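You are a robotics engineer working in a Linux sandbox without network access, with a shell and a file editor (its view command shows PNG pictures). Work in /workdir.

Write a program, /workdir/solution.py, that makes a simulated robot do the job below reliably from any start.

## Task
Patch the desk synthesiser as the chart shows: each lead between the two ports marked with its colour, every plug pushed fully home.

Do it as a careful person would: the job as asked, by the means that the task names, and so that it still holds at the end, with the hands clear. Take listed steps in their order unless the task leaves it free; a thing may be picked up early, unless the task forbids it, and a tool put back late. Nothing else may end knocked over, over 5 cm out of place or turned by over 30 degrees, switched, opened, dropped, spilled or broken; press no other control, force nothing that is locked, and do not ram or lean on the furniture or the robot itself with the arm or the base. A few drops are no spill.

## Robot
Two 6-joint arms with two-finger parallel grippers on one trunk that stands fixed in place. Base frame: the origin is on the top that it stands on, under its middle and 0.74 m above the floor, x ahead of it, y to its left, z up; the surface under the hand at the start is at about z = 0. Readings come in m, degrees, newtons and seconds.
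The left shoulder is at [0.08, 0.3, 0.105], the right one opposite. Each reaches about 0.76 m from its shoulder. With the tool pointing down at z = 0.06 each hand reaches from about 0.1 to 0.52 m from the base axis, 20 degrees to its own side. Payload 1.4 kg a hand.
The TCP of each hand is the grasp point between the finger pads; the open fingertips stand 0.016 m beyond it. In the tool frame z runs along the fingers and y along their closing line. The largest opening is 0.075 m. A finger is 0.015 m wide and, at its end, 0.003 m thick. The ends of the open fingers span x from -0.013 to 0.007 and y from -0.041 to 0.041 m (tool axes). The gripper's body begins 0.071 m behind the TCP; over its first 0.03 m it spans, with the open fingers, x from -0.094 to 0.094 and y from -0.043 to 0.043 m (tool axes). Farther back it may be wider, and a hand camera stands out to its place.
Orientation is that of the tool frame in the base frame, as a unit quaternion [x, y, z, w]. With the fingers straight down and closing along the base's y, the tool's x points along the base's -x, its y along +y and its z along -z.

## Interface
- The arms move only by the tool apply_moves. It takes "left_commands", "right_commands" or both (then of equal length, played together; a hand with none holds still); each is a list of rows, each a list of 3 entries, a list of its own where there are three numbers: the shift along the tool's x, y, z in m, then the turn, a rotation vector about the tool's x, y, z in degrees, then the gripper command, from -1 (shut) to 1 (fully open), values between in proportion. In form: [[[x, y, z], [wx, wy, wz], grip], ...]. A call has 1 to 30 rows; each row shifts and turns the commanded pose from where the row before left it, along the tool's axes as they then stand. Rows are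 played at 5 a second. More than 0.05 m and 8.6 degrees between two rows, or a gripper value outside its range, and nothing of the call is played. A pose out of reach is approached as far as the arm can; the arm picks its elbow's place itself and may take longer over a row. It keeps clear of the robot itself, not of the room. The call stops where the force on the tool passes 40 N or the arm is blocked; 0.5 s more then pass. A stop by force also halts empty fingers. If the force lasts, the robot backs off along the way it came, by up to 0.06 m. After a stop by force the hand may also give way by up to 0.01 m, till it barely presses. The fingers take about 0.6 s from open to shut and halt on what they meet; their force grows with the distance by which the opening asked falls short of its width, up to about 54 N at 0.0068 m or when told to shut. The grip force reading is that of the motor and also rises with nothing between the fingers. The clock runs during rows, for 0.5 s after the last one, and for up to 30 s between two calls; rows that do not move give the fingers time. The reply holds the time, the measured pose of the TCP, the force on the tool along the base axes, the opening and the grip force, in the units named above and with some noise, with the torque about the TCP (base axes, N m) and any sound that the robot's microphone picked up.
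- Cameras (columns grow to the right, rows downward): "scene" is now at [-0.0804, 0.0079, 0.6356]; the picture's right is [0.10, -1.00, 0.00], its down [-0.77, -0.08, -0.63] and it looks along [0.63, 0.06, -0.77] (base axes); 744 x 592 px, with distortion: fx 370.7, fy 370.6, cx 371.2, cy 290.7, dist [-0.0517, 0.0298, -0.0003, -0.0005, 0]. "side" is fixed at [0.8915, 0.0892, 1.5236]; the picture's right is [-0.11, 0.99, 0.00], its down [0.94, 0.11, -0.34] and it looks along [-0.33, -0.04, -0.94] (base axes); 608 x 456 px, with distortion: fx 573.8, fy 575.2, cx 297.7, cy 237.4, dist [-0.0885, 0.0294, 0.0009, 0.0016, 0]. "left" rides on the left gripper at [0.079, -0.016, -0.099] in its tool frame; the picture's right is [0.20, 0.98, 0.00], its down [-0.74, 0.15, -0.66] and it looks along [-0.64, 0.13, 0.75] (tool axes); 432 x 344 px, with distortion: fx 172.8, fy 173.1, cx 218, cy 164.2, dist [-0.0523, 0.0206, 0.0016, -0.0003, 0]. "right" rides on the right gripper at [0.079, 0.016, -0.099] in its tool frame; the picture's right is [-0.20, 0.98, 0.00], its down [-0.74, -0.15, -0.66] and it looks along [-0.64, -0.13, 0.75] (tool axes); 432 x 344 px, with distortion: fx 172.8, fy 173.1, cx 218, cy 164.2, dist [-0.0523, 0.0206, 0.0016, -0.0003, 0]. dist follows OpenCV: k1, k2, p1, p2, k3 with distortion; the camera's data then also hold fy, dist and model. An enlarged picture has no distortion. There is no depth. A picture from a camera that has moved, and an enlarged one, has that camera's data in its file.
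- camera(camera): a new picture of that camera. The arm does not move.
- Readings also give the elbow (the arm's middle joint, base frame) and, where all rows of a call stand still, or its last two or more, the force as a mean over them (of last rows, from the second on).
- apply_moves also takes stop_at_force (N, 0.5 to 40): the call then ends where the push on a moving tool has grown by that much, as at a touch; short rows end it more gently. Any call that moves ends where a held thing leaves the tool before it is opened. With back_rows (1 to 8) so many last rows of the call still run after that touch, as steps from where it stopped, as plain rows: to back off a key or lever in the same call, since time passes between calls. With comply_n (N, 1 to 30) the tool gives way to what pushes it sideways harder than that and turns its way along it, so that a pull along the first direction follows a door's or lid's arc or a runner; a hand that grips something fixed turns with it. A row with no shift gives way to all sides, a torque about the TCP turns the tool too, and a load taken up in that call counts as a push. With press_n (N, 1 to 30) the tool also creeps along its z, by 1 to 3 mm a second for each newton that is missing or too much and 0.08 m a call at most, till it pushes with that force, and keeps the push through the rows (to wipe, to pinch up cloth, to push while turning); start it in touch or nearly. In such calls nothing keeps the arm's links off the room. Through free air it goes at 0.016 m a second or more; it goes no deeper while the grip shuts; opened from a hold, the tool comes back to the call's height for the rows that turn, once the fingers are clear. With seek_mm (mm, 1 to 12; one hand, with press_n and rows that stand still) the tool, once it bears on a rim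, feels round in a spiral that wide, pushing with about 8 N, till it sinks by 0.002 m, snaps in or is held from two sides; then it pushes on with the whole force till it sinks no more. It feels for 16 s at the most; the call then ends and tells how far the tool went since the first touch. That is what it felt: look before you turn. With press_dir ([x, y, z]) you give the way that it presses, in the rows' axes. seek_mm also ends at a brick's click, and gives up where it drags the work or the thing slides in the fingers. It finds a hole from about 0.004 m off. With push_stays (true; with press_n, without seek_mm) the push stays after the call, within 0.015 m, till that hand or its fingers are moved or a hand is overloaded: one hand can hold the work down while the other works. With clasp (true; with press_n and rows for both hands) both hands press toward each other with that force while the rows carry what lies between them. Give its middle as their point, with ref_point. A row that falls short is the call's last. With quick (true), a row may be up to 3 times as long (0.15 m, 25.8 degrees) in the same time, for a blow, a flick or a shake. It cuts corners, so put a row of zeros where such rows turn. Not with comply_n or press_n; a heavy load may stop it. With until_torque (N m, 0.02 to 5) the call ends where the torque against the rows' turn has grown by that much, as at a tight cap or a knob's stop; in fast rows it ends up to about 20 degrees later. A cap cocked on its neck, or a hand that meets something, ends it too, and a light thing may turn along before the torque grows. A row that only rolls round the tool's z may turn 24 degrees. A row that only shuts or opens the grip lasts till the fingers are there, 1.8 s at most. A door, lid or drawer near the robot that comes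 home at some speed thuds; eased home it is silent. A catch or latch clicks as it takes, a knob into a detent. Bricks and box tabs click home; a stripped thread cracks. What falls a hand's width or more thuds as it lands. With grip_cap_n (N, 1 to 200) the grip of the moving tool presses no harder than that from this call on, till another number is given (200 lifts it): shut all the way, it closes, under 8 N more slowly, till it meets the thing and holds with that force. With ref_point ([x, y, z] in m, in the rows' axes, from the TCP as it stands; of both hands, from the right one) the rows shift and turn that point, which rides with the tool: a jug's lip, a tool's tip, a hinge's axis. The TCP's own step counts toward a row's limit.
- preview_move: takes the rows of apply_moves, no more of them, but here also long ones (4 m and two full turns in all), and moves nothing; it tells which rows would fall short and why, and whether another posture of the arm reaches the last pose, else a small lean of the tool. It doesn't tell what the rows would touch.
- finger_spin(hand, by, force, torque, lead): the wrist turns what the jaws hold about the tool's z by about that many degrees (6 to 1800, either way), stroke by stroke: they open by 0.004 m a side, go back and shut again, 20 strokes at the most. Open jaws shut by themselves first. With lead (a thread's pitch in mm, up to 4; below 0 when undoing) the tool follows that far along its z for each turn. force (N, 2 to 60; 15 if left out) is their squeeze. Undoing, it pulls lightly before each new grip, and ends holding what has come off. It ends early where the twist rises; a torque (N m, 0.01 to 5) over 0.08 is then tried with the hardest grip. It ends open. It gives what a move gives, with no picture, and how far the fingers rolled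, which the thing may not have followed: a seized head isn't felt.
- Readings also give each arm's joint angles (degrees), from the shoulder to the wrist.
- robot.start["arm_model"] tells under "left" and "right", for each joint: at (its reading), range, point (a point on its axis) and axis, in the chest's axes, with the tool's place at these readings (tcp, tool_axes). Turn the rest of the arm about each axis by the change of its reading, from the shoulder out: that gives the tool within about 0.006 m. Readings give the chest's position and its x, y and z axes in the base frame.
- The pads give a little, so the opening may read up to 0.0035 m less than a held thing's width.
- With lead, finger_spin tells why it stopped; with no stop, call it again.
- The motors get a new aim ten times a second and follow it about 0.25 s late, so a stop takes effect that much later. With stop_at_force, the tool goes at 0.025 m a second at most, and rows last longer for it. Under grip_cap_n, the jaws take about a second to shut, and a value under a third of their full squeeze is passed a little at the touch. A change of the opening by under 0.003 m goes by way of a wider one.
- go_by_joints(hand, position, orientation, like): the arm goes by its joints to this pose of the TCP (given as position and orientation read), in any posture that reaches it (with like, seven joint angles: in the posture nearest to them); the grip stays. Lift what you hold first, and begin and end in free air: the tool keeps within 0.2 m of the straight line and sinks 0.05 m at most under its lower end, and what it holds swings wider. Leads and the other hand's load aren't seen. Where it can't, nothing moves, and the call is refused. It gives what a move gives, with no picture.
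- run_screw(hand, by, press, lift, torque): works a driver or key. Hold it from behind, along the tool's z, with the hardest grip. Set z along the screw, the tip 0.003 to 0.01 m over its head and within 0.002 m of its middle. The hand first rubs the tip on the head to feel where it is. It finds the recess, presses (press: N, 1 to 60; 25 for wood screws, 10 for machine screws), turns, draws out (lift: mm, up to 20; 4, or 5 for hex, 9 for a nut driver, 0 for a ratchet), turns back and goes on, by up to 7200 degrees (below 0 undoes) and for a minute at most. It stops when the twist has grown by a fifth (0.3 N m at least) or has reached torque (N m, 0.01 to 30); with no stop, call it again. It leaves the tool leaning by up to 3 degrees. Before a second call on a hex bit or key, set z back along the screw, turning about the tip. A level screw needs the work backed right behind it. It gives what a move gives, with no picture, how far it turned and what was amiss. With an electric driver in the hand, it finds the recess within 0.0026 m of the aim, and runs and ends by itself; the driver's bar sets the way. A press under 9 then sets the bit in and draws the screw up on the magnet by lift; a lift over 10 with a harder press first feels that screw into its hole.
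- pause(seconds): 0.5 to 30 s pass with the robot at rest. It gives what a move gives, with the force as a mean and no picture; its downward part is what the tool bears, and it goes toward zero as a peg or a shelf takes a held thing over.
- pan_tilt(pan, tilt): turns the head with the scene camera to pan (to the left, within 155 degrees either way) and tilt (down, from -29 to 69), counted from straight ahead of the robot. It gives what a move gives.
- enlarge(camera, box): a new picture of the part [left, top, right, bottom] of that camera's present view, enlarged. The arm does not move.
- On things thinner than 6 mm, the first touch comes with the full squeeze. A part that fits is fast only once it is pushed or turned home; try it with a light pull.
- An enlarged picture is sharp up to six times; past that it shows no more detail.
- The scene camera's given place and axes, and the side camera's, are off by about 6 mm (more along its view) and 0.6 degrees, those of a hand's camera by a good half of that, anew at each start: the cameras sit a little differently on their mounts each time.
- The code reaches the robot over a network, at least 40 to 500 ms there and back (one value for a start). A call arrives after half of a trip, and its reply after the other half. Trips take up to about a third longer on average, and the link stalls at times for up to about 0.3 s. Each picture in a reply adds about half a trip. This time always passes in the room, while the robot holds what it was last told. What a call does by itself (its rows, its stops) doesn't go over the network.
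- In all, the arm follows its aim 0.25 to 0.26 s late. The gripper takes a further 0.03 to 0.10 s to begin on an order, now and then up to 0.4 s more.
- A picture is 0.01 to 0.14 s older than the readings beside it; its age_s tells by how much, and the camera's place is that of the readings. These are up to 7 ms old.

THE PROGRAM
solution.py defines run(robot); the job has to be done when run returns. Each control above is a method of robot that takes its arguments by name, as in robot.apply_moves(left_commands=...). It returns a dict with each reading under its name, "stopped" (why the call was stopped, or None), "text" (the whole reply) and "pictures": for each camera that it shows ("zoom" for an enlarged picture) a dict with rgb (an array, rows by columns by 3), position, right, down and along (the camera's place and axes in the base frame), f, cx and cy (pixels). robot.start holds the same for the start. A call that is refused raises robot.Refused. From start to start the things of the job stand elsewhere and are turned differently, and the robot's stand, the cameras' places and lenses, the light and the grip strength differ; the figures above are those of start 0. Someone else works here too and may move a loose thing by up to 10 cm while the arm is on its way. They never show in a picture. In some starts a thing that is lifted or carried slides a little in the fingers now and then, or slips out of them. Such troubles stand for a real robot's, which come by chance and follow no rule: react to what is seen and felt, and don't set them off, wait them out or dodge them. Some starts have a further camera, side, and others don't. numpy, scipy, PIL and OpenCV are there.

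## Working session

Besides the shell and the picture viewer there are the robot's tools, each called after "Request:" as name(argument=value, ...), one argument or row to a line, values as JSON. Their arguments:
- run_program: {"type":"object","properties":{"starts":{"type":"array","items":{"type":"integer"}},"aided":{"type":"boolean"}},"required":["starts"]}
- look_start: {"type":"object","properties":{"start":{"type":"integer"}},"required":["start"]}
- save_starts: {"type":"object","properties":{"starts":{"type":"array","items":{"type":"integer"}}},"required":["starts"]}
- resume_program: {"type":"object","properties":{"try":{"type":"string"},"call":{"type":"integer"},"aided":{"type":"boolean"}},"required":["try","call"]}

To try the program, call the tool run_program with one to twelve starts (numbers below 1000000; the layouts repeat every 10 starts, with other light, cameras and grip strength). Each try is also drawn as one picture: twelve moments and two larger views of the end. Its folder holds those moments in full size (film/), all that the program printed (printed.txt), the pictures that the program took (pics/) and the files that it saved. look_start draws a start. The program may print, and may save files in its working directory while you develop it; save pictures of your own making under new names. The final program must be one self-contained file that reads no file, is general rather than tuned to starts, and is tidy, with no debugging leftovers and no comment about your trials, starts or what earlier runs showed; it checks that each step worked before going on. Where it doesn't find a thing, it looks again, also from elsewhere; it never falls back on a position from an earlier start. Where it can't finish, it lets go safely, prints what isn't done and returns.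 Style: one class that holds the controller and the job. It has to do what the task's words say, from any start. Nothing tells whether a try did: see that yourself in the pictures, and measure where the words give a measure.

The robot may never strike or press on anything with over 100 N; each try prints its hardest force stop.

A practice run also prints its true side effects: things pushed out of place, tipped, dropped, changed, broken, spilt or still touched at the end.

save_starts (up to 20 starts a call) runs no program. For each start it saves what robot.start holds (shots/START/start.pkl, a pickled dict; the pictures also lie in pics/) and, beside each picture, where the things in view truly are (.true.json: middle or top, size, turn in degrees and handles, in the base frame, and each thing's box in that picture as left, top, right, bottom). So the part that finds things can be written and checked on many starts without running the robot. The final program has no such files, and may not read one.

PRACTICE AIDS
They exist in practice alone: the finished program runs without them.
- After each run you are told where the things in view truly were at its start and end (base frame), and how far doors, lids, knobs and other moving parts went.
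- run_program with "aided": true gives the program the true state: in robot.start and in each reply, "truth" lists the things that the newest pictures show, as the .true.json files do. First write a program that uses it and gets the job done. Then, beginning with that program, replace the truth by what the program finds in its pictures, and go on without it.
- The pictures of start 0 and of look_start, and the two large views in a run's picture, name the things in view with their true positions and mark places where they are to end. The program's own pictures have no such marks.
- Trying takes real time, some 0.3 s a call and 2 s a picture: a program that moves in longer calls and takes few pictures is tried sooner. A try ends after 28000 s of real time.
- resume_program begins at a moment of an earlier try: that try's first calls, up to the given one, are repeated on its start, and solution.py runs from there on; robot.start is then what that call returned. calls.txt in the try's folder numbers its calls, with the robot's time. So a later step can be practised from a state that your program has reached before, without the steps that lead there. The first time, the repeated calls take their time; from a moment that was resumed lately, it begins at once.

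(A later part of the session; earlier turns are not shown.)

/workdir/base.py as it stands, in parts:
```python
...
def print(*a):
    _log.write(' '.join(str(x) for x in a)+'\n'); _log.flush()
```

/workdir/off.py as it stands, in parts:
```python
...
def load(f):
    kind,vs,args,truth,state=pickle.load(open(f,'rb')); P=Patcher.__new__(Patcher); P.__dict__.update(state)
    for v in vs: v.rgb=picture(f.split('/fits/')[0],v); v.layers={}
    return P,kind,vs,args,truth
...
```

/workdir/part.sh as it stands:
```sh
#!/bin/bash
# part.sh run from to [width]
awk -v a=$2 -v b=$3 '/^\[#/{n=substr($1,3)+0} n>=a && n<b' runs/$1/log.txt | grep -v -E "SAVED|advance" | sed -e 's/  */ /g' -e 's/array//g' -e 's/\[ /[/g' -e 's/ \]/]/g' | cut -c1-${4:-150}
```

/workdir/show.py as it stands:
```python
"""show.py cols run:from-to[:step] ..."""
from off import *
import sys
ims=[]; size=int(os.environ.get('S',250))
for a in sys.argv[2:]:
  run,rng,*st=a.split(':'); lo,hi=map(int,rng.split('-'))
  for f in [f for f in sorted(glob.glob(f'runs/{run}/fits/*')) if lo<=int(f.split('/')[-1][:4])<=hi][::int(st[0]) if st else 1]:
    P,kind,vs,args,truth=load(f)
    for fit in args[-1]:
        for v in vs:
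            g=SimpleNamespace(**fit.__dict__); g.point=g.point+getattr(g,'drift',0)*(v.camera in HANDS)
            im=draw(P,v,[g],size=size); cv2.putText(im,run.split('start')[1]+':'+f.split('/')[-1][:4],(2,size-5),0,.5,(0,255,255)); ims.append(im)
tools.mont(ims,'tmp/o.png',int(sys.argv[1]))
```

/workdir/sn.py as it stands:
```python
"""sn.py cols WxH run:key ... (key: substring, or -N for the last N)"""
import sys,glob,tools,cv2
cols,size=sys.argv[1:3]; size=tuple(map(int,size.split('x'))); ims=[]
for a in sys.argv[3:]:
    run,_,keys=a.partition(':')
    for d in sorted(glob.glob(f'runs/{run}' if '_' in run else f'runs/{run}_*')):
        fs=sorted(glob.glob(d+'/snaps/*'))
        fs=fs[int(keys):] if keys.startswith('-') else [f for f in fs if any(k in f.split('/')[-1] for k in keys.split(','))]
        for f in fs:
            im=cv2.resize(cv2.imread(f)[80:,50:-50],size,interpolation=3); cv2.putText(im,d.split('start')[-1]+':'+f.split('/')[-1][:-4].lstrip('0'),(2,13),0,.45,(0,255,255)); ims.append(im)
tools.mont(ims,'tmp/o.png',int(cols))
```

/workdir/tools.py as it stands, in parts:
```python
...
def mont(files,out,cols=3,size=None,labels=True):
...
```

View /workdir/tmp/o.png

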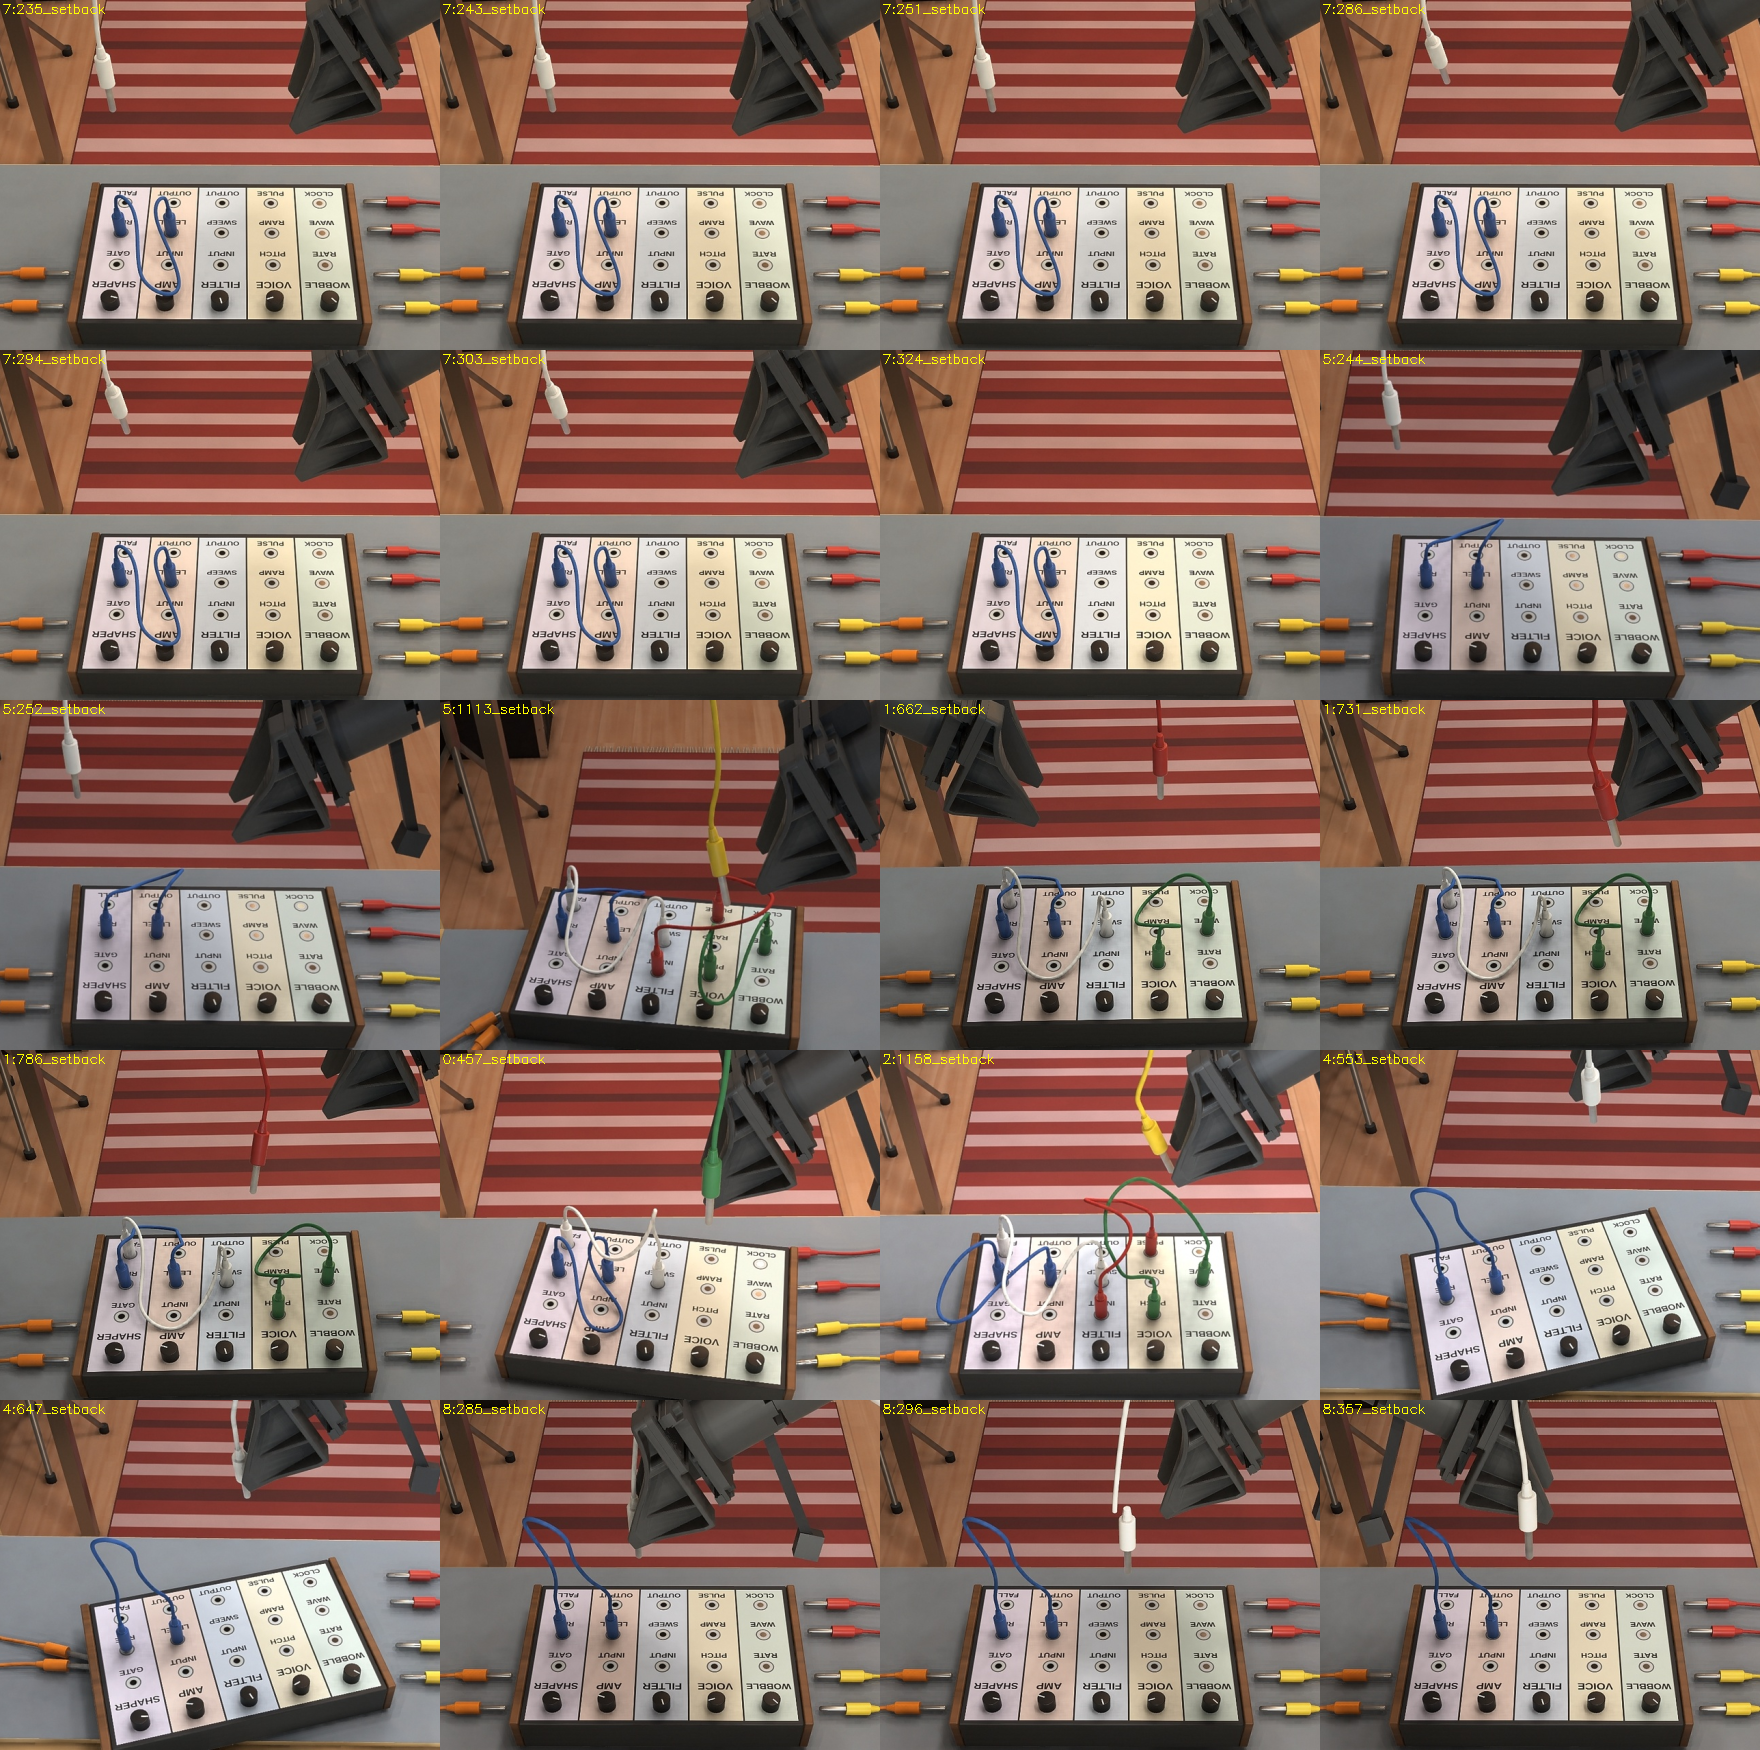

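```bash
cd /workdir && cat film.py; ls runs/028_start7 runs/028_start7/film; python3 - <<'E'
import pickle,glob,numpy as np
for s in range(10):
    last=None; out=[]
    for f in sorted(glob.glob(f'runs/028_start{s}/fits/*')):
        kind,vs,args,truth,state=pickle.load(open(f,'rb'))
        t=[x for x in truth or [] if 'synth' in x['name']]
        if not t: continue
        t=t[0]; c=np.array(t.get('centre',t.get('top')))[:2]; 
        v=np.r_[c,t.get('turn',t.get('yaw',0))/1000*3]
        if last is None or np.abs(v-last).max()>0.0025: out.append((f.split('/')[-1][:4],c.tolist(),round(v[2]*1000/3,1))); last=v
    print(s,out)
print(t)
E
```

```text
import cv2,glob,tools,sys
fs=sorted(glob.glob(f'/workdir/runs/{sys.argv[1]}/film/*.png'))
ims=[]
for f in fs:
    i=cv2.imread(f)[50:260,130:520].copy(); cv2.putText(i,f.split('/')[-1],(3,14),0,.5,(0,255,255)); ims.append(i)
tools.mont(ims,'tmp/o.png',4)
runs/028_start7:
calls.txt
film
film.png
fits
log.txt
pics
printed.txt
snaps
solution.py
state_132.pkl
state_168.pkl
state_181.pkl
state_213.pkl
state_227.pkl
state_238.pkl
state_246.pkl
state_254.pkl
state_262.pkl
state_278.pkl
state_289.pkl
state_297.pkl
state_306.pkl
state_314.pkl
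state_41.pkl
state_57.pkl
state_90.pkl
state_prep.pkl

runs/028_start7/film:
00_0s.png
01_19s.png
02_56s.png
03_88s.png
04_115s.png
05_149s.png
06_203s.png
07_254s.png
08_315s.png
09_392s.png
10_521s.png
11_618s.png
0 [('0041', [0.339, -0.416], np.float64(0.0)), ('0424', [0.393, -0.009], np.float64(0.0)), ('0430', [0.393, -0.014], np.float64(0.0)), ('0435', [0.39, -0.017], np.float64(0.0)), ('0439', [0.393, -0.017], np.float64(0.0)), ('0449', [0.342, -0.049], np.float64(0.0)), ('0452', [0.34, -0.046], np.float64(0.0)), ('0490', [0.548, 0.192], np.float64(0.0)), ('0506', [0.399, -0.029], np.float64(0.0)), ('0527', [0.42, 0.002], np.float64(0.0)), ('0534', [0.423, -0.001], np.float64(0.0)), ('0539', [0.422, -0.004], np.float64(0.0)), ('0553', [0.47, -0.067], np.float64(0.0)), ('0558', [0.471, -0.07], np.float64(0.0)), ('0571', [0.467, -0.069], np.float64(0.0)), ('0589', [0.463, -0.068], np.float64(0.0)), ('0594', [0.458, -0.036], np.float64(0.0)), ('0604', [0.461, -0.039], np.float64(0.0)), ('0632', [0.443, -0.034], np.float64(0.0)), ('0637', [0.447, -0.066], np.float64(0.0)), ('0670', [0.451, -0.071], np.float64(0.0)), ('0691', [0.456, -0.075], np.float64(0.0)), ('0825', [0.453, -0.073], np.float64(0.0))]
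1 [('0040', [0.344, -0.442], np.float64(0.0)), ('0476', [0.433, 0.028], np.float64(0.0)), ('0497', [0.431, -0.006], np.float64(0.0)), ('0500', [0.423, -0.007], np.float64(0.0)), ('0504', [0.433, -0.001], np.float64(0.0)), ('0509', [0.43, 0.0], np.float64(0.0)), ('0514', [0.431, -0.004], np.float64(0.0)), ('0523', [0.426, -0.003], np.float64(0.0)), ('0528', [0.43, 0.028], np.float64(0.0)), ('0533', [0.442, 0.041], np.float64(0.0)), ('0543', [0.44, 0.036], np.float64(0.0)), ('0563', [0.466, 0.008], np.float64(0.0)), ('0606', [0.451, 0.011], np.float64(0.0)), ('0611', [0.451, -0.031], np.float64(0.0)), ('0622', [0.453, -0.034], np.float64(0.0)), ('0643', [0.458, -0.037], np.float64(0.0))]
2 [('0043', [0.222, -0.467], np.float64(0.0)), ('0467', [0.402, 0.028], np.float64(0.0)), ('0474', [0.405, 0.022], np.float64(0.0)), ('0479', [0.407, 0.017], np.float64(0.0)), ('0494', [0.359, -0.014], np.float64(0.0)), ('0505', [0.356, -0.016], np.float64(0.0)), ('0510', [0.393, 0.035], np.float64(0.0)), ('0515', [0.399, 0.05], np.float64(0.0)), ('0526', [0.403, 0.054], np.float64(0.0)), ('0540', [0.398, 0.058], np.float64(0.0)), ('0545', [0.415, 0.007], np.float64(0.0)), ('0548', [0.416, 0.004], np.float64(0.0)), ('0557', [0.415, 0.001], np.float64(0.0)), ('0590', [0.439, -0.006], np.float64(0.0)), ('0595', [0.436, -0.07], np.float64(0.0)), ('0599', [0.439, -0.066], np.float64(0.0)), ('0604', [0.436, -0.054], np.float64(0.0)), ('0626', [0.439, -0.043], np.float64(0.0)), ('0721', [0.439, -0.04], np.float64(0.0)), ('0781', [0.442, -0.039], np.float64(0.0)), ('0802', [0.441, -0.035], np.float64(0.0)), ('0986', [0.456, -0.033], np.float64(0.0)), ('1058', [0.456, -0.03], np.float64(0.0))]
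3 [('0041', [0.221, -0.539], np.float64(0.0)), ('0508', [0.403, 0.026], np.float64(0.0)), ('0511', [0.401, 0.023], np.float64(0.0)), ('0515', [0.402, 0.026], np.float64(0.0)), ('0529', [0.402, -0.04], np.float64(0.0)), ('0534', [0.416, -0.03], np.float64(0.0)), ('0537', [0.42, -0.029], np.float64(0.0)), ('0544', [0.424, -0.029], np.float64(0.0)), ('0567', [0.393, -0.012], np.float64(0.0)), ('0616', [0.411, -0.003], np.float64(0.0)), ('0621', [0.385, -0.064], np.float64(0.0)), ('0632', [0.383, -0.071], np.float64(0.0)), ('0654', [0.379, -0.075], np.float64(0.0))]
4 [('0039', [0.163, -0.514], np.float64(0.0))]
5 [('0040', [0.14, -0.508], np.float64(0.0)), ('0458', [0.386, -0.006], np.float64(0.0)), ('0465', [0.386, -0.012], np.float64(0.0)), ('0470', [0.382, -0.014], np.float64(0.0)), ('0474', [0.388, -0.014], np.float64(0.0)), ('0485', [0.341, -0.05], np.float64(0.0)), ('0488', [0.339, -0.043], np.float64(0.0)), ('0506', [0.391, -0.005], np.float64(0.0)), ('0511', [0.401, 0.008], np.float64(0.0)), ('0564', [0.401, 0.014], np.float64(0.0)), ('0569', [0.419, -0.074], np.float64(0.0)), ('0613', [0.432, -0.077], np.float64(0.0)), ('0618', [0.38, -0.163], np.float64(0.0)), ('0647', [0.38, -0.158], np.float64(0.0)), ('1112', [0.466, -0.033], np.float64(0.0))]
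6 [('0041', [0.288, -0.491], np.float64(0.0)), ('0435', [0.398, 0.029], np.float64(0.0)), ('0438', [0.403, 0.022], np.float64(0.0)), ('0447', [0.401, 0.026], np.float64(0.0)), ('0461', [0.406, -0.035], np.float64(0.0)), ('0468', [0.429, -0.033], np.float64(0.0)), ('0471', [0.433, -0.032], np.float64(0.0)), ('0480', [0.437, -0.03], np.float64(0.0)), ('0498', [0.44, -0.031], np.float64(0.0)), ('0503', [0.413, -0.017], np.float64(0.0)), ('0516', [0.412, -0.021], np.float64(0.0)), ('0547', [0.424, -0.034], np.float64(0.0)), ('0554', [0.404, -0.099], np.float64(0.0)), ('0676', [0.414, -0.085], np.float64(0.0)), ('0683', [0.389, -0.105], np.float64(0.0)), ('0688', [0.391, -0.108], np.float64(0.0)), ('0757', [0.389, -0.112], np.float64(0.0))]
7 [('0040', [0.321, -0.559], np.float64(0.0))]
8 [('0041', [0.251, -0.436], np.float64(0.0))]
9 [('0046', [0.348, -0.496], np.float64(0.0)), ('0474', [0.38, 0.031], np.float64(0.0)), ('0481', [0.382, 0.024], np.float64(0.0)), ('0490', [0.38, 0.02], np.float64(0.0)), ('0494', [0.384, 0.02], np.float64(0.0)), ('0504', [0.343, -0.003], np.float64(0.0)), ('0515', [0.339, -0.003], np.float64(0.0)), ('0520', [0.388, 0.033], np.float64(0.0)), ('0525', [0.401, 0.051], np.float64(0.0)), ('0548', [0.403, 0.048], np.float64(0.0)), ('0573', [0.406, 0.046], np.float64(0.0)), ('0592', [0.401, 0.047], np.float64(0.0)), ('0601', [0.404, 0.047], np.float64(0.0)), ('0609', [0.398, 0.036], np.float64(0.0)), ('0614', [0.407, 0.052], np.float64(0.0)), ('0627', [0.407, 0.049], np.float64(0.0)), ('0649', [0.403, 0.054], np.float64(0.0)), ('0654', [0.424, 0.009], np.float64(0.0)), ('0659', [0.424, 0.004], np.float64(0.0)), ('0703', [0.435, -0.002], np.float64(0.0)), ('0708', [0.426, -0.07], np.float64(0.0)), ('0741', [0.415, -0.072], np.float64(0.0))]
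{'name': 'green synthesiser lead', 'centre': [0.415, -0.072, 0.119], 'corners': [[0.403, -0.03, 0.123], [0.395, -0.108, 0.12], [0.451, -0.096, 0.091], [0.409, -0.027, 0.136]], 'top_z': 0.154}
```

```bash
cd /workdir && cat > sy.py <<'E'
"""where the synth truly was over a run"""
import pickle,glob,numpy as np,sys
for d in sorted(glob.glob(f'runs/{sys.argv[1]}'+('' if '_' in sys.argv[1] else '*'))):
    last=None; out=[]
    for f in sorted(glob.glob(d+'/fits/*')):
        kind,vs,args,truth,state=pickle.load(open(f,'rb'))
        t=[x for x in truth or [] if 'synth' in x['name'] and 'lead' not in x['name']]
        if not t: continue
        t=t[0]; c=np.array(t.get('centre',t.get('top')))[:2]; a=[v for k,v in t.items() if 'turn' in k or 'yaw' in k]
        v=np.r_[c,a[0]/1000*3 if a else 0]
        if last is None or np.abs(v-last).max()>0.0025: out.append('%s %s %s'%(f.split('/')[-1][:4],c.tolist(),a)); last=v
    print(d[9:],'; '.join(out))
E
python3 sy.py 028; python3 - <<'E'
import pickle,glob
f=sorted(glob.glob('/workdir/runs/028_start7/fits/*hang*'))[-1]
kind,vs,args,truth,state=pickle.load(open(f,'rb'))
for t in truth: print(t)
E
python3 -c "
import cv2,tools
ims=[cv2.resize(cv2.imread('runs/028_start7/film/%s'%f),None,fx=1.4,fy=1.4) for f in ['09_392s.png','10_521s.png']]
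tools.mont(ims,'tmp/o.png',2)"
```

```text
start0 
start1 
start2 
start3 
start4 
start5 
start6 
start7 
start8 
start9 
{'name': 'green synthesiser lead', 'centre': [0.321, -0.559, 0.003], 'corners': [[0.263, -0.582, 0.002], [0.284, -0.61, 0.002], [0.397, -0.531, 0.007], [0.367, -0.493, 0.007]], 'top_z': 0.007}
{'name': 'green patch plug', 'centre': [0.393, -0.474, 0.007], 'size': [0.014, 0.014, 0.068], 'yaw': 123.0, 'tilt': 90, 'foot_top_z': [0.0, 0.014]}
{'name': 'green patch plug', 'centre': [0.422, -0.512, 0.007], 'size': [0.014, 0.014, 0.068], 'yaw': 122.0, 'tilt': 90, 'foot_top_z': [0.0, 0.014]}
{'name': 'red synthesiser lead', 'centre': [0.518, -0.301, 0.012], 'corners': [[0.494, -0.224, 0.016], [0.501, -0.361, 0.011], [0.535, -0.361, 0.011], [0.542, -0.224, 0.016]], 'top_z': 0.016}
{'name': 'red patch plug', 'centre': [0.494, -0.192, 0.016], 'size': [0.014, 0.014, 0.068], 'yaw': 155.0, 'tilt': 90, 'foot_top_z': [0.009, 0.023]}
{'name': 'red patch plug', 'centre': [0.542, -0.192, 0.016], 'size': [0.014, 0.014, 0.068], 'yaw': 25.0, 'tilt': 90, 'foot_top_z': [0.009, 0.023]}
{'name': 'yellow synthesiser lead', 'centre': [0.398, -0.301, 0.012], 'corners': [[0.374, -0.224, 0.016], [0.381, -0.361, 0.011], [0.415, -0.361, 0.011], [0.422, -0.224, 0.016]], 'top_z': 0.016}
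{'name': 'yellow patch plug', 'centre': [0.374, -0.192, 0.016], 'size': [0.014, 0.014, 0.068], 'yaw': 148.0, 'tilt': 90, 'foot_top_z': [0.009, 0.023]}
{'name': 'yellow patch plug', 'centre': [0.422, -0.192, 0.016], 'size': [0.014, 0.014, 0.068], 'yaw': 32.0, 'tilt': 90, 'foot_top_z': [0.009, 0.023]}
{'name': 'blue synthesiser lead', 'centre': [0.403, 0.094, 0.095], 'corners': [[0.346, 0.091, 0.087], [0.353, 0.066, 0.07], [0.45, 0.078, 0.091], [0.451, 0.136, 0.091]], 'top_z': 0.116}
{'name': 'blue patch plug', 'centre': [0.451, 0.136, 0.059], 'size': [0.014, 0.014, 0.068], 'yaw': -64.0, 'tilt': 0, 'foot_top_z': [0.025, 0.093]}
{'name': 'blue patch plug', 'centre': [0.451, 0.078, 0.059], 'size': [0.014, 0.014, 0.068], 'yaw': 47.0, 'tilt': 1, 'foot_top_z': [0.025, 0.093]}
{'name': 'white synthesiser lead', 'centre': [0.455, 0.112, 0.453], 'corners': [[0.427, 0.078, 0.584], [0.427, 0.078, 0.584], [0.472, 0.123, 0.454], [0.472, 0.123, 0.459]], 'top_z': 0.584}
{'name': 'white patch plug', 'centre': [0.416, 0.048, 0.58], 'size': [0.014, 0.014, 0.068], 'yaw': -19.0, 'tilt': 82, 'foot_top_z': [0.568, 0.591]}
{'name': 'white patch plug', 'centre': [0.458, 0.109, 0.272], 'size': [0.014, 0.014, 0.068], 'yaw': -68.0, 'tilt': 20, 'foot_top_z': [0.237, 0.308]}
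{'name': 'orange synthesiser lead', 'centre': [0.397, 0.342, 0.012], 'corners': [[0.378, 0.402, 0.011], [0.374, 0.264, 0.016], [0.421, 0.266, 0.016], [0.413, 0.403, 0.011]], 'top_z': 0.016}
```

View /workdir/tmp/o.png

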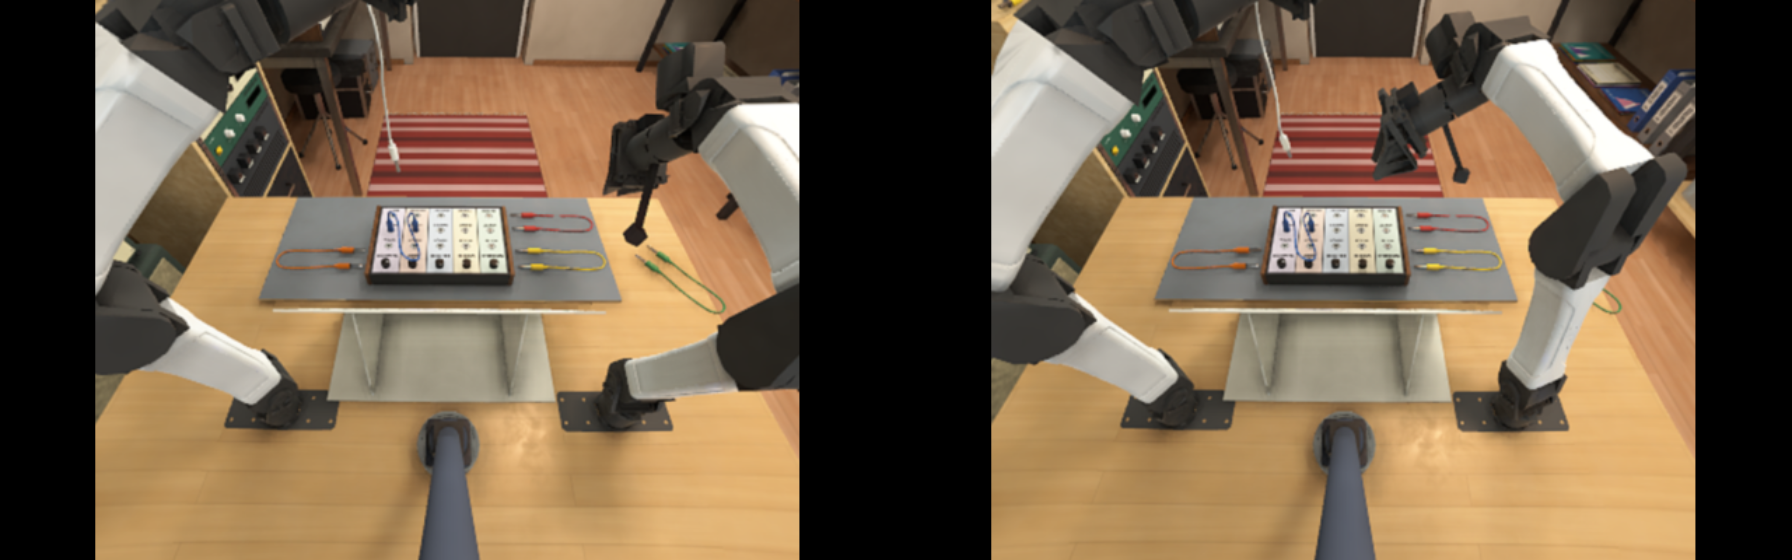

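```bash
cd /workdir && S=300 python3 show.py 6 028_start7:213-229 028_start7:262-279 028_start5:217-236 028_start5:270-287 && ./part.sh 028_start7 213 230 220 | grep -E "ray|refit|plan"; python3 - <<'E'
import pickle,glob
for s in (0,4,5,6):
  last=None;out=[]
  for f in sorted(glob.glob(f'/workdir/runs/028_start{s}/fits/*')):
    kind,vs,args,truth,state=pickle.load(open(f,'rb'))
    S=state['synth']; import numpy as np
    v=np.r_[S[:2,3],np.arcsin(S[1,0])*0.15]
    if last is None or abs(v-last).max()>0.002: out.append('%s (%.3f %.3f %.0f)'%(f.split('/')[-1][:4],*v[:2],np.degrees(v[2]/.15))); last=v
  print(s,out)
print({t['name'] for t in truth})
E
```

```text
 ray 218 white c [0.4094 0.485 0.0124] ax [-0.97 0.01 0.24] tilt 104 dr [0. 0. 0.] sc 0.55 0.61 [([0.431, 0.491, 0.007], 90)]
 ray 219 white c [0.4414 0.5318 0.007] ax [0.97 -0.24 -0.] tilt 90 dr [0. 0. 0.] sc 0.65 0.79 [([0.442, 0.538, 0.007], 90)]
 plan white@[0.4055 0.485 0.0134] ax [-0.97 0.01 0.24] port None goal None -> left slant 120 angle -0 cost 8.2
 plan white@[0.4055 0.485 0.0134] ax [-0.97 0.01 0.24] port None goal None -> left slant 120 angle -0 cost 8.2
 plan white@[0.4453 0.5309 0.007] ax [0.97 -0.24 -0.] port None goal None -> left slant -75 angle 0 cost 8.8
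 plan white@[0.4055 0.485 0.0134] ax [-0.97 0.01 0.24] port None goal None -> left slant 120 angle -0 cost 8.2
 refit [221, 222] c [0.4098 0.487 0.0105] ax [-0.98 0.1 0.18] tilt 100 dr [-0.2 2.7 -0.8] sc 0.51 0.61 [([0.431, 0.491, 0.007], 90)]
 plan white@[0.4059 0.4874 0.0112] ax [-0.98 0.1 0.18] port None goal None -> left slant 120 angle 0 cost 8.5
0 ['0041 (0.456 0.021 0)', '0369 (0.458 -0.019 -8)']
4 ['0039 (0.457 0.028 -1)', '0291 (0.416 0.054 15)']
5 ['0040 (0.462 -0.089 -1)', '1112 (0.558 0.027 -7)']
6 ['0041 (0.455 0.021 1)', '0468 (0.471 0.016 3)', '0554 (0.454 -0.009 2)', '0683 (0.442 -0.026 0)']
{'green patch plug', 'yellow patch plug', 'blue patch plug', 'green synthesiser lead', 'blue synthesiser lead', 'orange synthesiser lead', 'red patch plug', 'white patch plug', 'yellow synthesiser lead', 'red synthesiser lead', 'white synthesiser lead'}
```

View /workdir/tmp/o.png

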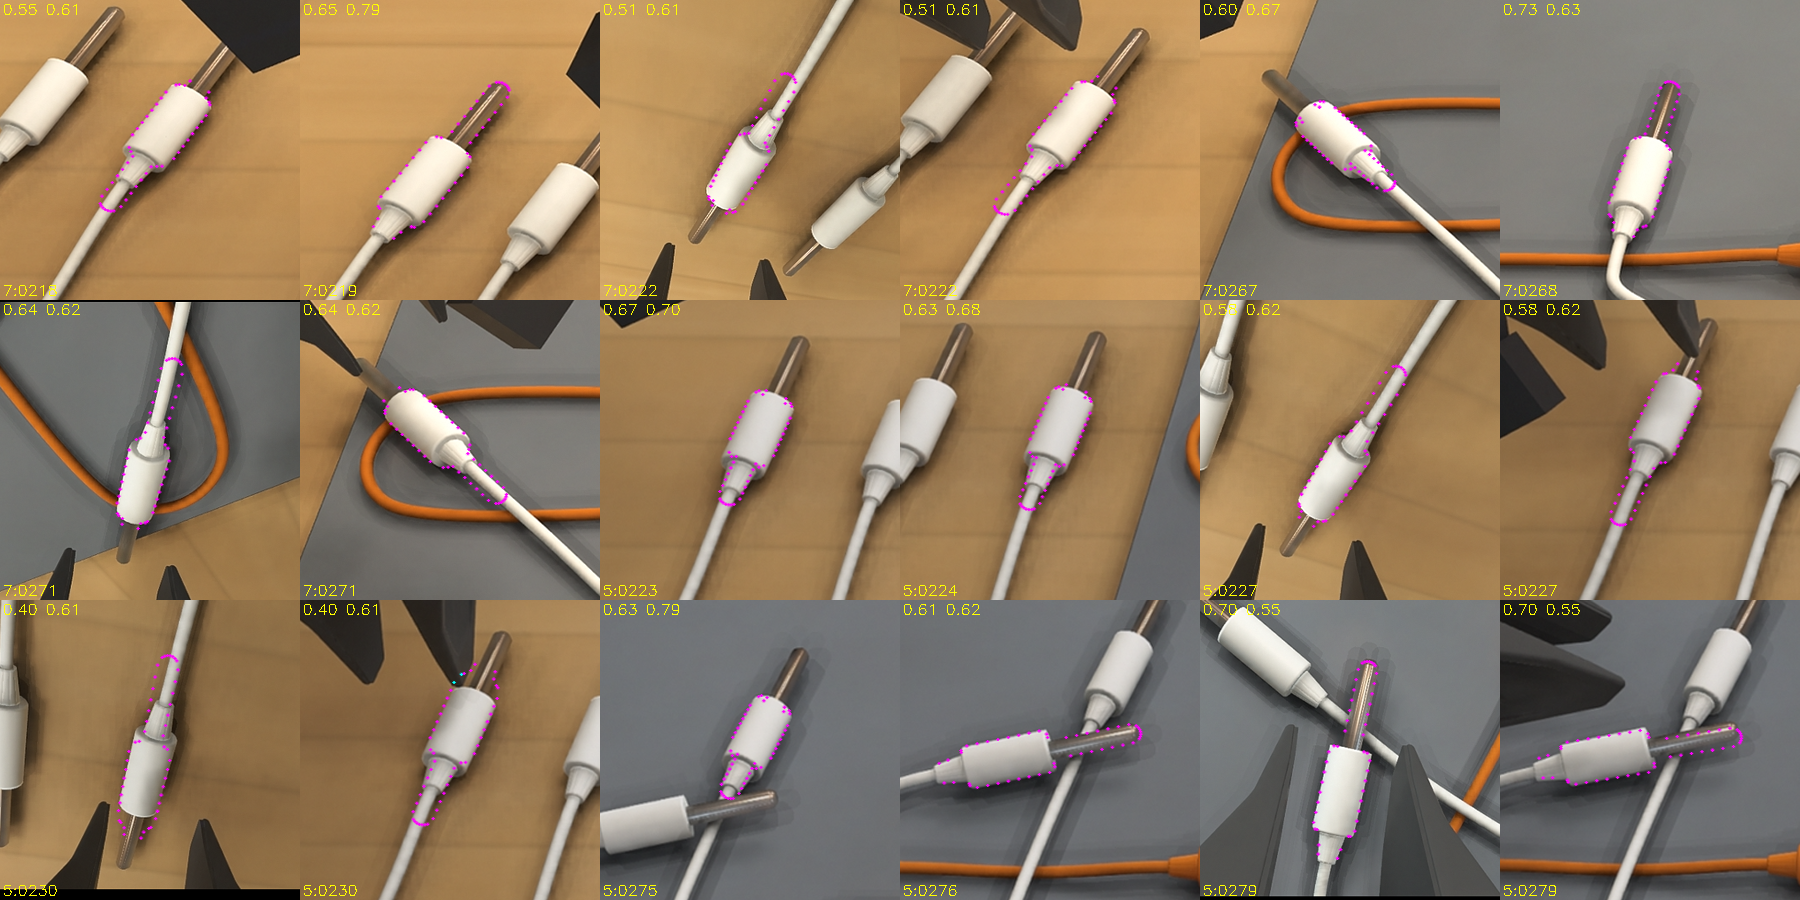

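```bash
cd /workdir && ls runs/028_start0/snaps runs/028_start4/snaps runs/028_start6/snaps | tr '\n' ' '; cat runs/028_start5/printed.txt | head; ./part.sh 028_start0 345 363 170 | head -40; python3 sn.py 4 440x350 028_start0:0302,0333,0344,0345,038,039 028_start4:0279,0277,0278,0407,0534 028_start6:045,048,049,051,052,067,079 028_start5:1087,1113
```

```text
runs/028_start0/snaps: 0074_catch.jpg 0107_enter.jpg 0118_let_go.jpg 0136_enter.jpg 0150_let_go.jpg 0187_enter.jpg 0201_let_go.jpg 0237_catch.jpg 0245_hand_over.jpg 0268_catch.jpg 0292_enter.jpg 0302_let_go.jpg 0329_enter.jpg 0345_let_go.jpg 0383_enter.jpg 0400_let_go.jpg 0437_catch.jpg 0445_hand_over.jpg 0457_setback.jpg 0460_let_go.jpg 0465_setback.jpg 0469_let_go.jpg 0474_setback.jpg 0477_let_go.jpg 0485_let_go.jpg 0515_catch.jpg 0523_hand_over.jpg 0546_catch.jpg 0572_enter.jpg 0586_let_go.jpg 0605_enter.jpg 0615_let_go.jpg 0671_enter.jpg 0685_let_go.jpg 0733_catch.jpg 0769_enter.jpg 0782_let_go.jpg 0801_enter.jpg 0819_let_go.jpg 0867_catch.jpg 0905_enter.jpg 0918_let_go.jpg 0970_enter.jpg 0980_let_go.jpg 1005_let_go.jpg 1043_catch.jpg 1067_enter.jpg 1080_let_go.jpg  runs/028_start4/snaps: 0084_catch.jpg 0107_enter.jpg 0122_let_go.jpg 0152_enter.jpg 0163_let_go.jpg 0210_enter.jpg 0224_let_go.jpg 0255_catch.jpg 0263_hand_over.jpg 0277_catch.jpg 0407_setback.jpg 0534_setback.jpg 0541_hand_over.jpg 0553_setback.jpg 0556_let_go.jpg 0583_setback.jpg 0586_let_go.jpg 0608_setback.jpg 0611_let_go.jpg 0619_let_go.jpg 0647_setback.jpg 0650_let_go.jpg 0662_setback.jpg  runs/028_start6/snaps: 0079_catch.jpg 0103_enter.jpg 0117_let_go.jpg 0156_enter.jpg 0167_let_go.jpg 0214_enter.jpg 0228_let_go.jpg 0267_catch.jpg 0304_enter.jpg 0315_let_go.jpg 0345_enter.jpg 0359_let_go.jpg 0392_enter.jpg 0410_let_go.jpg 0454_catch.jpg 0481_enter.jpg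 0495_let_go.jpg 0517_enter.jpg 0528_let_go.jpg 0670_setback.jpg 0672_let_go.jpg 0799_setback.jpg 0801_let_go.jpg 0810_let_go.jpg 0814_setback.jpg 0816_let_go.jpg 0818_let_go.jpg 0823_setback.jpg 0825_let_go.jpg 0827_let_go.jpg 0831_setback.jpg 0833_let_go.jpg 0835_let_go.jpg 0839_setback.jpg 0841_let_go.jpg 0843_let_go.jpg 0847_setback.jpg  plan white@[0.456 -0.0367 0.0678] ax [-0. -0. -1.] port 4 goal 7 -> right slant 40 angle 5 cost 0.2
[#347 t605 r1040] take white@[0.456 -0.0367 0.0678] ax [-0. -0. -1.] port 4
 plan white@[0.456 -0.0367 0.0678] ax [-0. -0. -1.] port 4 goal 7 -> right slant 40 angle 5 cost 0.2
 travel 348 right [42. 18. 50. 76. -22. 30.] span 0.000 open 0.0263
 reg 350 9 [-1.4 1.7 -0.9]
 plan white@[0.456 -0.0367 0.0678] ax [-0. -0. -1.] port 4 goal 7 -> right slant 40 angle 5 cost 0.2
 steer 353 [5.3 -1. -12.5] moved [4.3 -1.1 -14.] lag [-0.3 0.6 0.4 -0.7 0.3 -0.3] F [-0.9, 0.6, 2.4]
 steer 354 [5.4 0.5 -3.9] moved [3. -1.1 -7.9] lag [-0.4 0.5 -0.1 -0.9 0.4 -0.1] F [-2.5, -2.7, -0.9]
 steer 355 [2.4 1.6 3.9] moved [2.6 1.9 2.6] lag [-0.3 0.4 -0.2 -0.7 0.2 -0.] F [-2.9, -1.5, -1.9]
 fingers 356 (0,) 0.0131 53.8
 bear 357 -3 tip [458.1 -37.8 -13.3] F [-1.9, -3.1, -4.0]
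 bear 358 -5 tip [459.3 -38.8 -10.2] F [-1.3, -1.4, -5.7]
 bear 359 -7 tip [474.7 -27.7 16.3] F [0.0, 0.1, -3.1]
[#360 t629 r1103] insert right
 fit [361] c [0.4412 -0.0408 0.1785] ax [-0.22 -0.07 -0.97] tilt 13 dr [-0.2 0. 0.] sc 0.54 0.66 [([0.435, -0.039, 0.177], 10)]
 held [0.7 0.1 9.2] slant 44.0 skew 0.1 True q [38. 28. 41. 84. -16. 26.]
[#362 t629 r1109] enter right 7
 reg 368 14 [0. 0.3 -0.9]
 fit [368, 369] c [0.4564 -0.0147 0.1084] ax [0.01 0.07 -1.] tilt 4 dr [0.3 0.1 0.4] sc 0.55 0.72 [([0.452, -0.016, 0.109], 3)]
 held [-0. -0. 10.2] slant 39.7 skew -0.4 ('miss', ([-1. , 6. , 19.5])) True q [27. 27. 62. 63. 36. -49.]
 steer 370 [1.8 -2.5 -10.9] moved [3.7 -6.6 -9.2] lag [0.3 0.3 0.2 -0.4 -0.2 -0.2] F [-5.1, -2.7, -2.9]
 steer 371 [-1.9 4.1 -1.7] moved [-0.9 3.3 -1.9] lag [0.6 0.1 0.4 -0.6 -0.6 0.] F [-7.9, -2.8, -2.5]
 reg 372 14 [0. 0.2 0.4]
 fit [372, 373] c [0.459 -0.0186 0.0983] ax [-0.01 -0.03 -1.] tilt 2 dr [0.2 0.1 0.2] sc 0.44 0.69 [([0.454, -0.02, 0.099], 1)]
 held [-0.9 -0.1 10.7] slant 41.6 skew -0.0 ('miss', ([0.8, -1.1, 9.3])) True q [27. 30. 58. 67. 34. -50.]
 steer 374 [-1.4 -0.3 -4.5] moved [-0.3 0.6 -10.2] lag [0.3 -0.7 0.8 -0.6 0.1 0.2] F [5.3, 2.3, 1.2]
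 steer 375 [-1.2 -0.9 3.7] moved [-2.4 0.9 0.6] lag [-0.2 -1.1 0.9 -0.8 0.8 0.2] F [3.2, 1.7, 1.4]
 steer 376 [1.3 -1.8 2.1] moved [-0.9 0.1 1.2] lag [-0.4 -1.1 0.7 -0.8 0.7 0.2] F [1.6, 1.9, -1.3]
 steer 377 [2.1 -1.9 0.9] moved [2.7 -1.9 1.8] lag [-0.3 -1. 0.7 -0.6 0.3 0.1] F [3.8, 1.2, 0.4]
 steer 378 [-0.6 -0. -3.9] moved [0.1 -1.8 -1.9] lag [0.1 -0.7 0.5 -0.5 -0.1 -0.1] F [1.9, 1.8, 0.1]
 steer 379 [-0.7 1.8 -5.] moved [-0.2 0.8 -3.] lag [0.3 -0.4 0.4 -0.4 -0.2 -0.] F [-4.2, -1.7, -1.2]
 steer 380 [-0.5 1. -6.] moved [-0.6 0.3 -4.5] lag [0.4 -0. 0. -0.2 -0.4 0.1] F [3.0, 1.1, 0.9]
 dip True
 reg 381 13 [-0.2 0.4 -0.]
 fit [381, 382] c [0.4577 -0.0184 0.0821] ax [0.01 -0.02 -1.] tilt 1 dr [-0. -0. -0.1] sc 0.44 0.71 [([0.453, -0.021, 0.083], 1)]
 held [-1. -0.1 11.3] slant 42.8 skew -0.3 ('miss', ([0.1, -0.6, -6.9])) True q [27. 28. 66. 59. 35. -50.]
```

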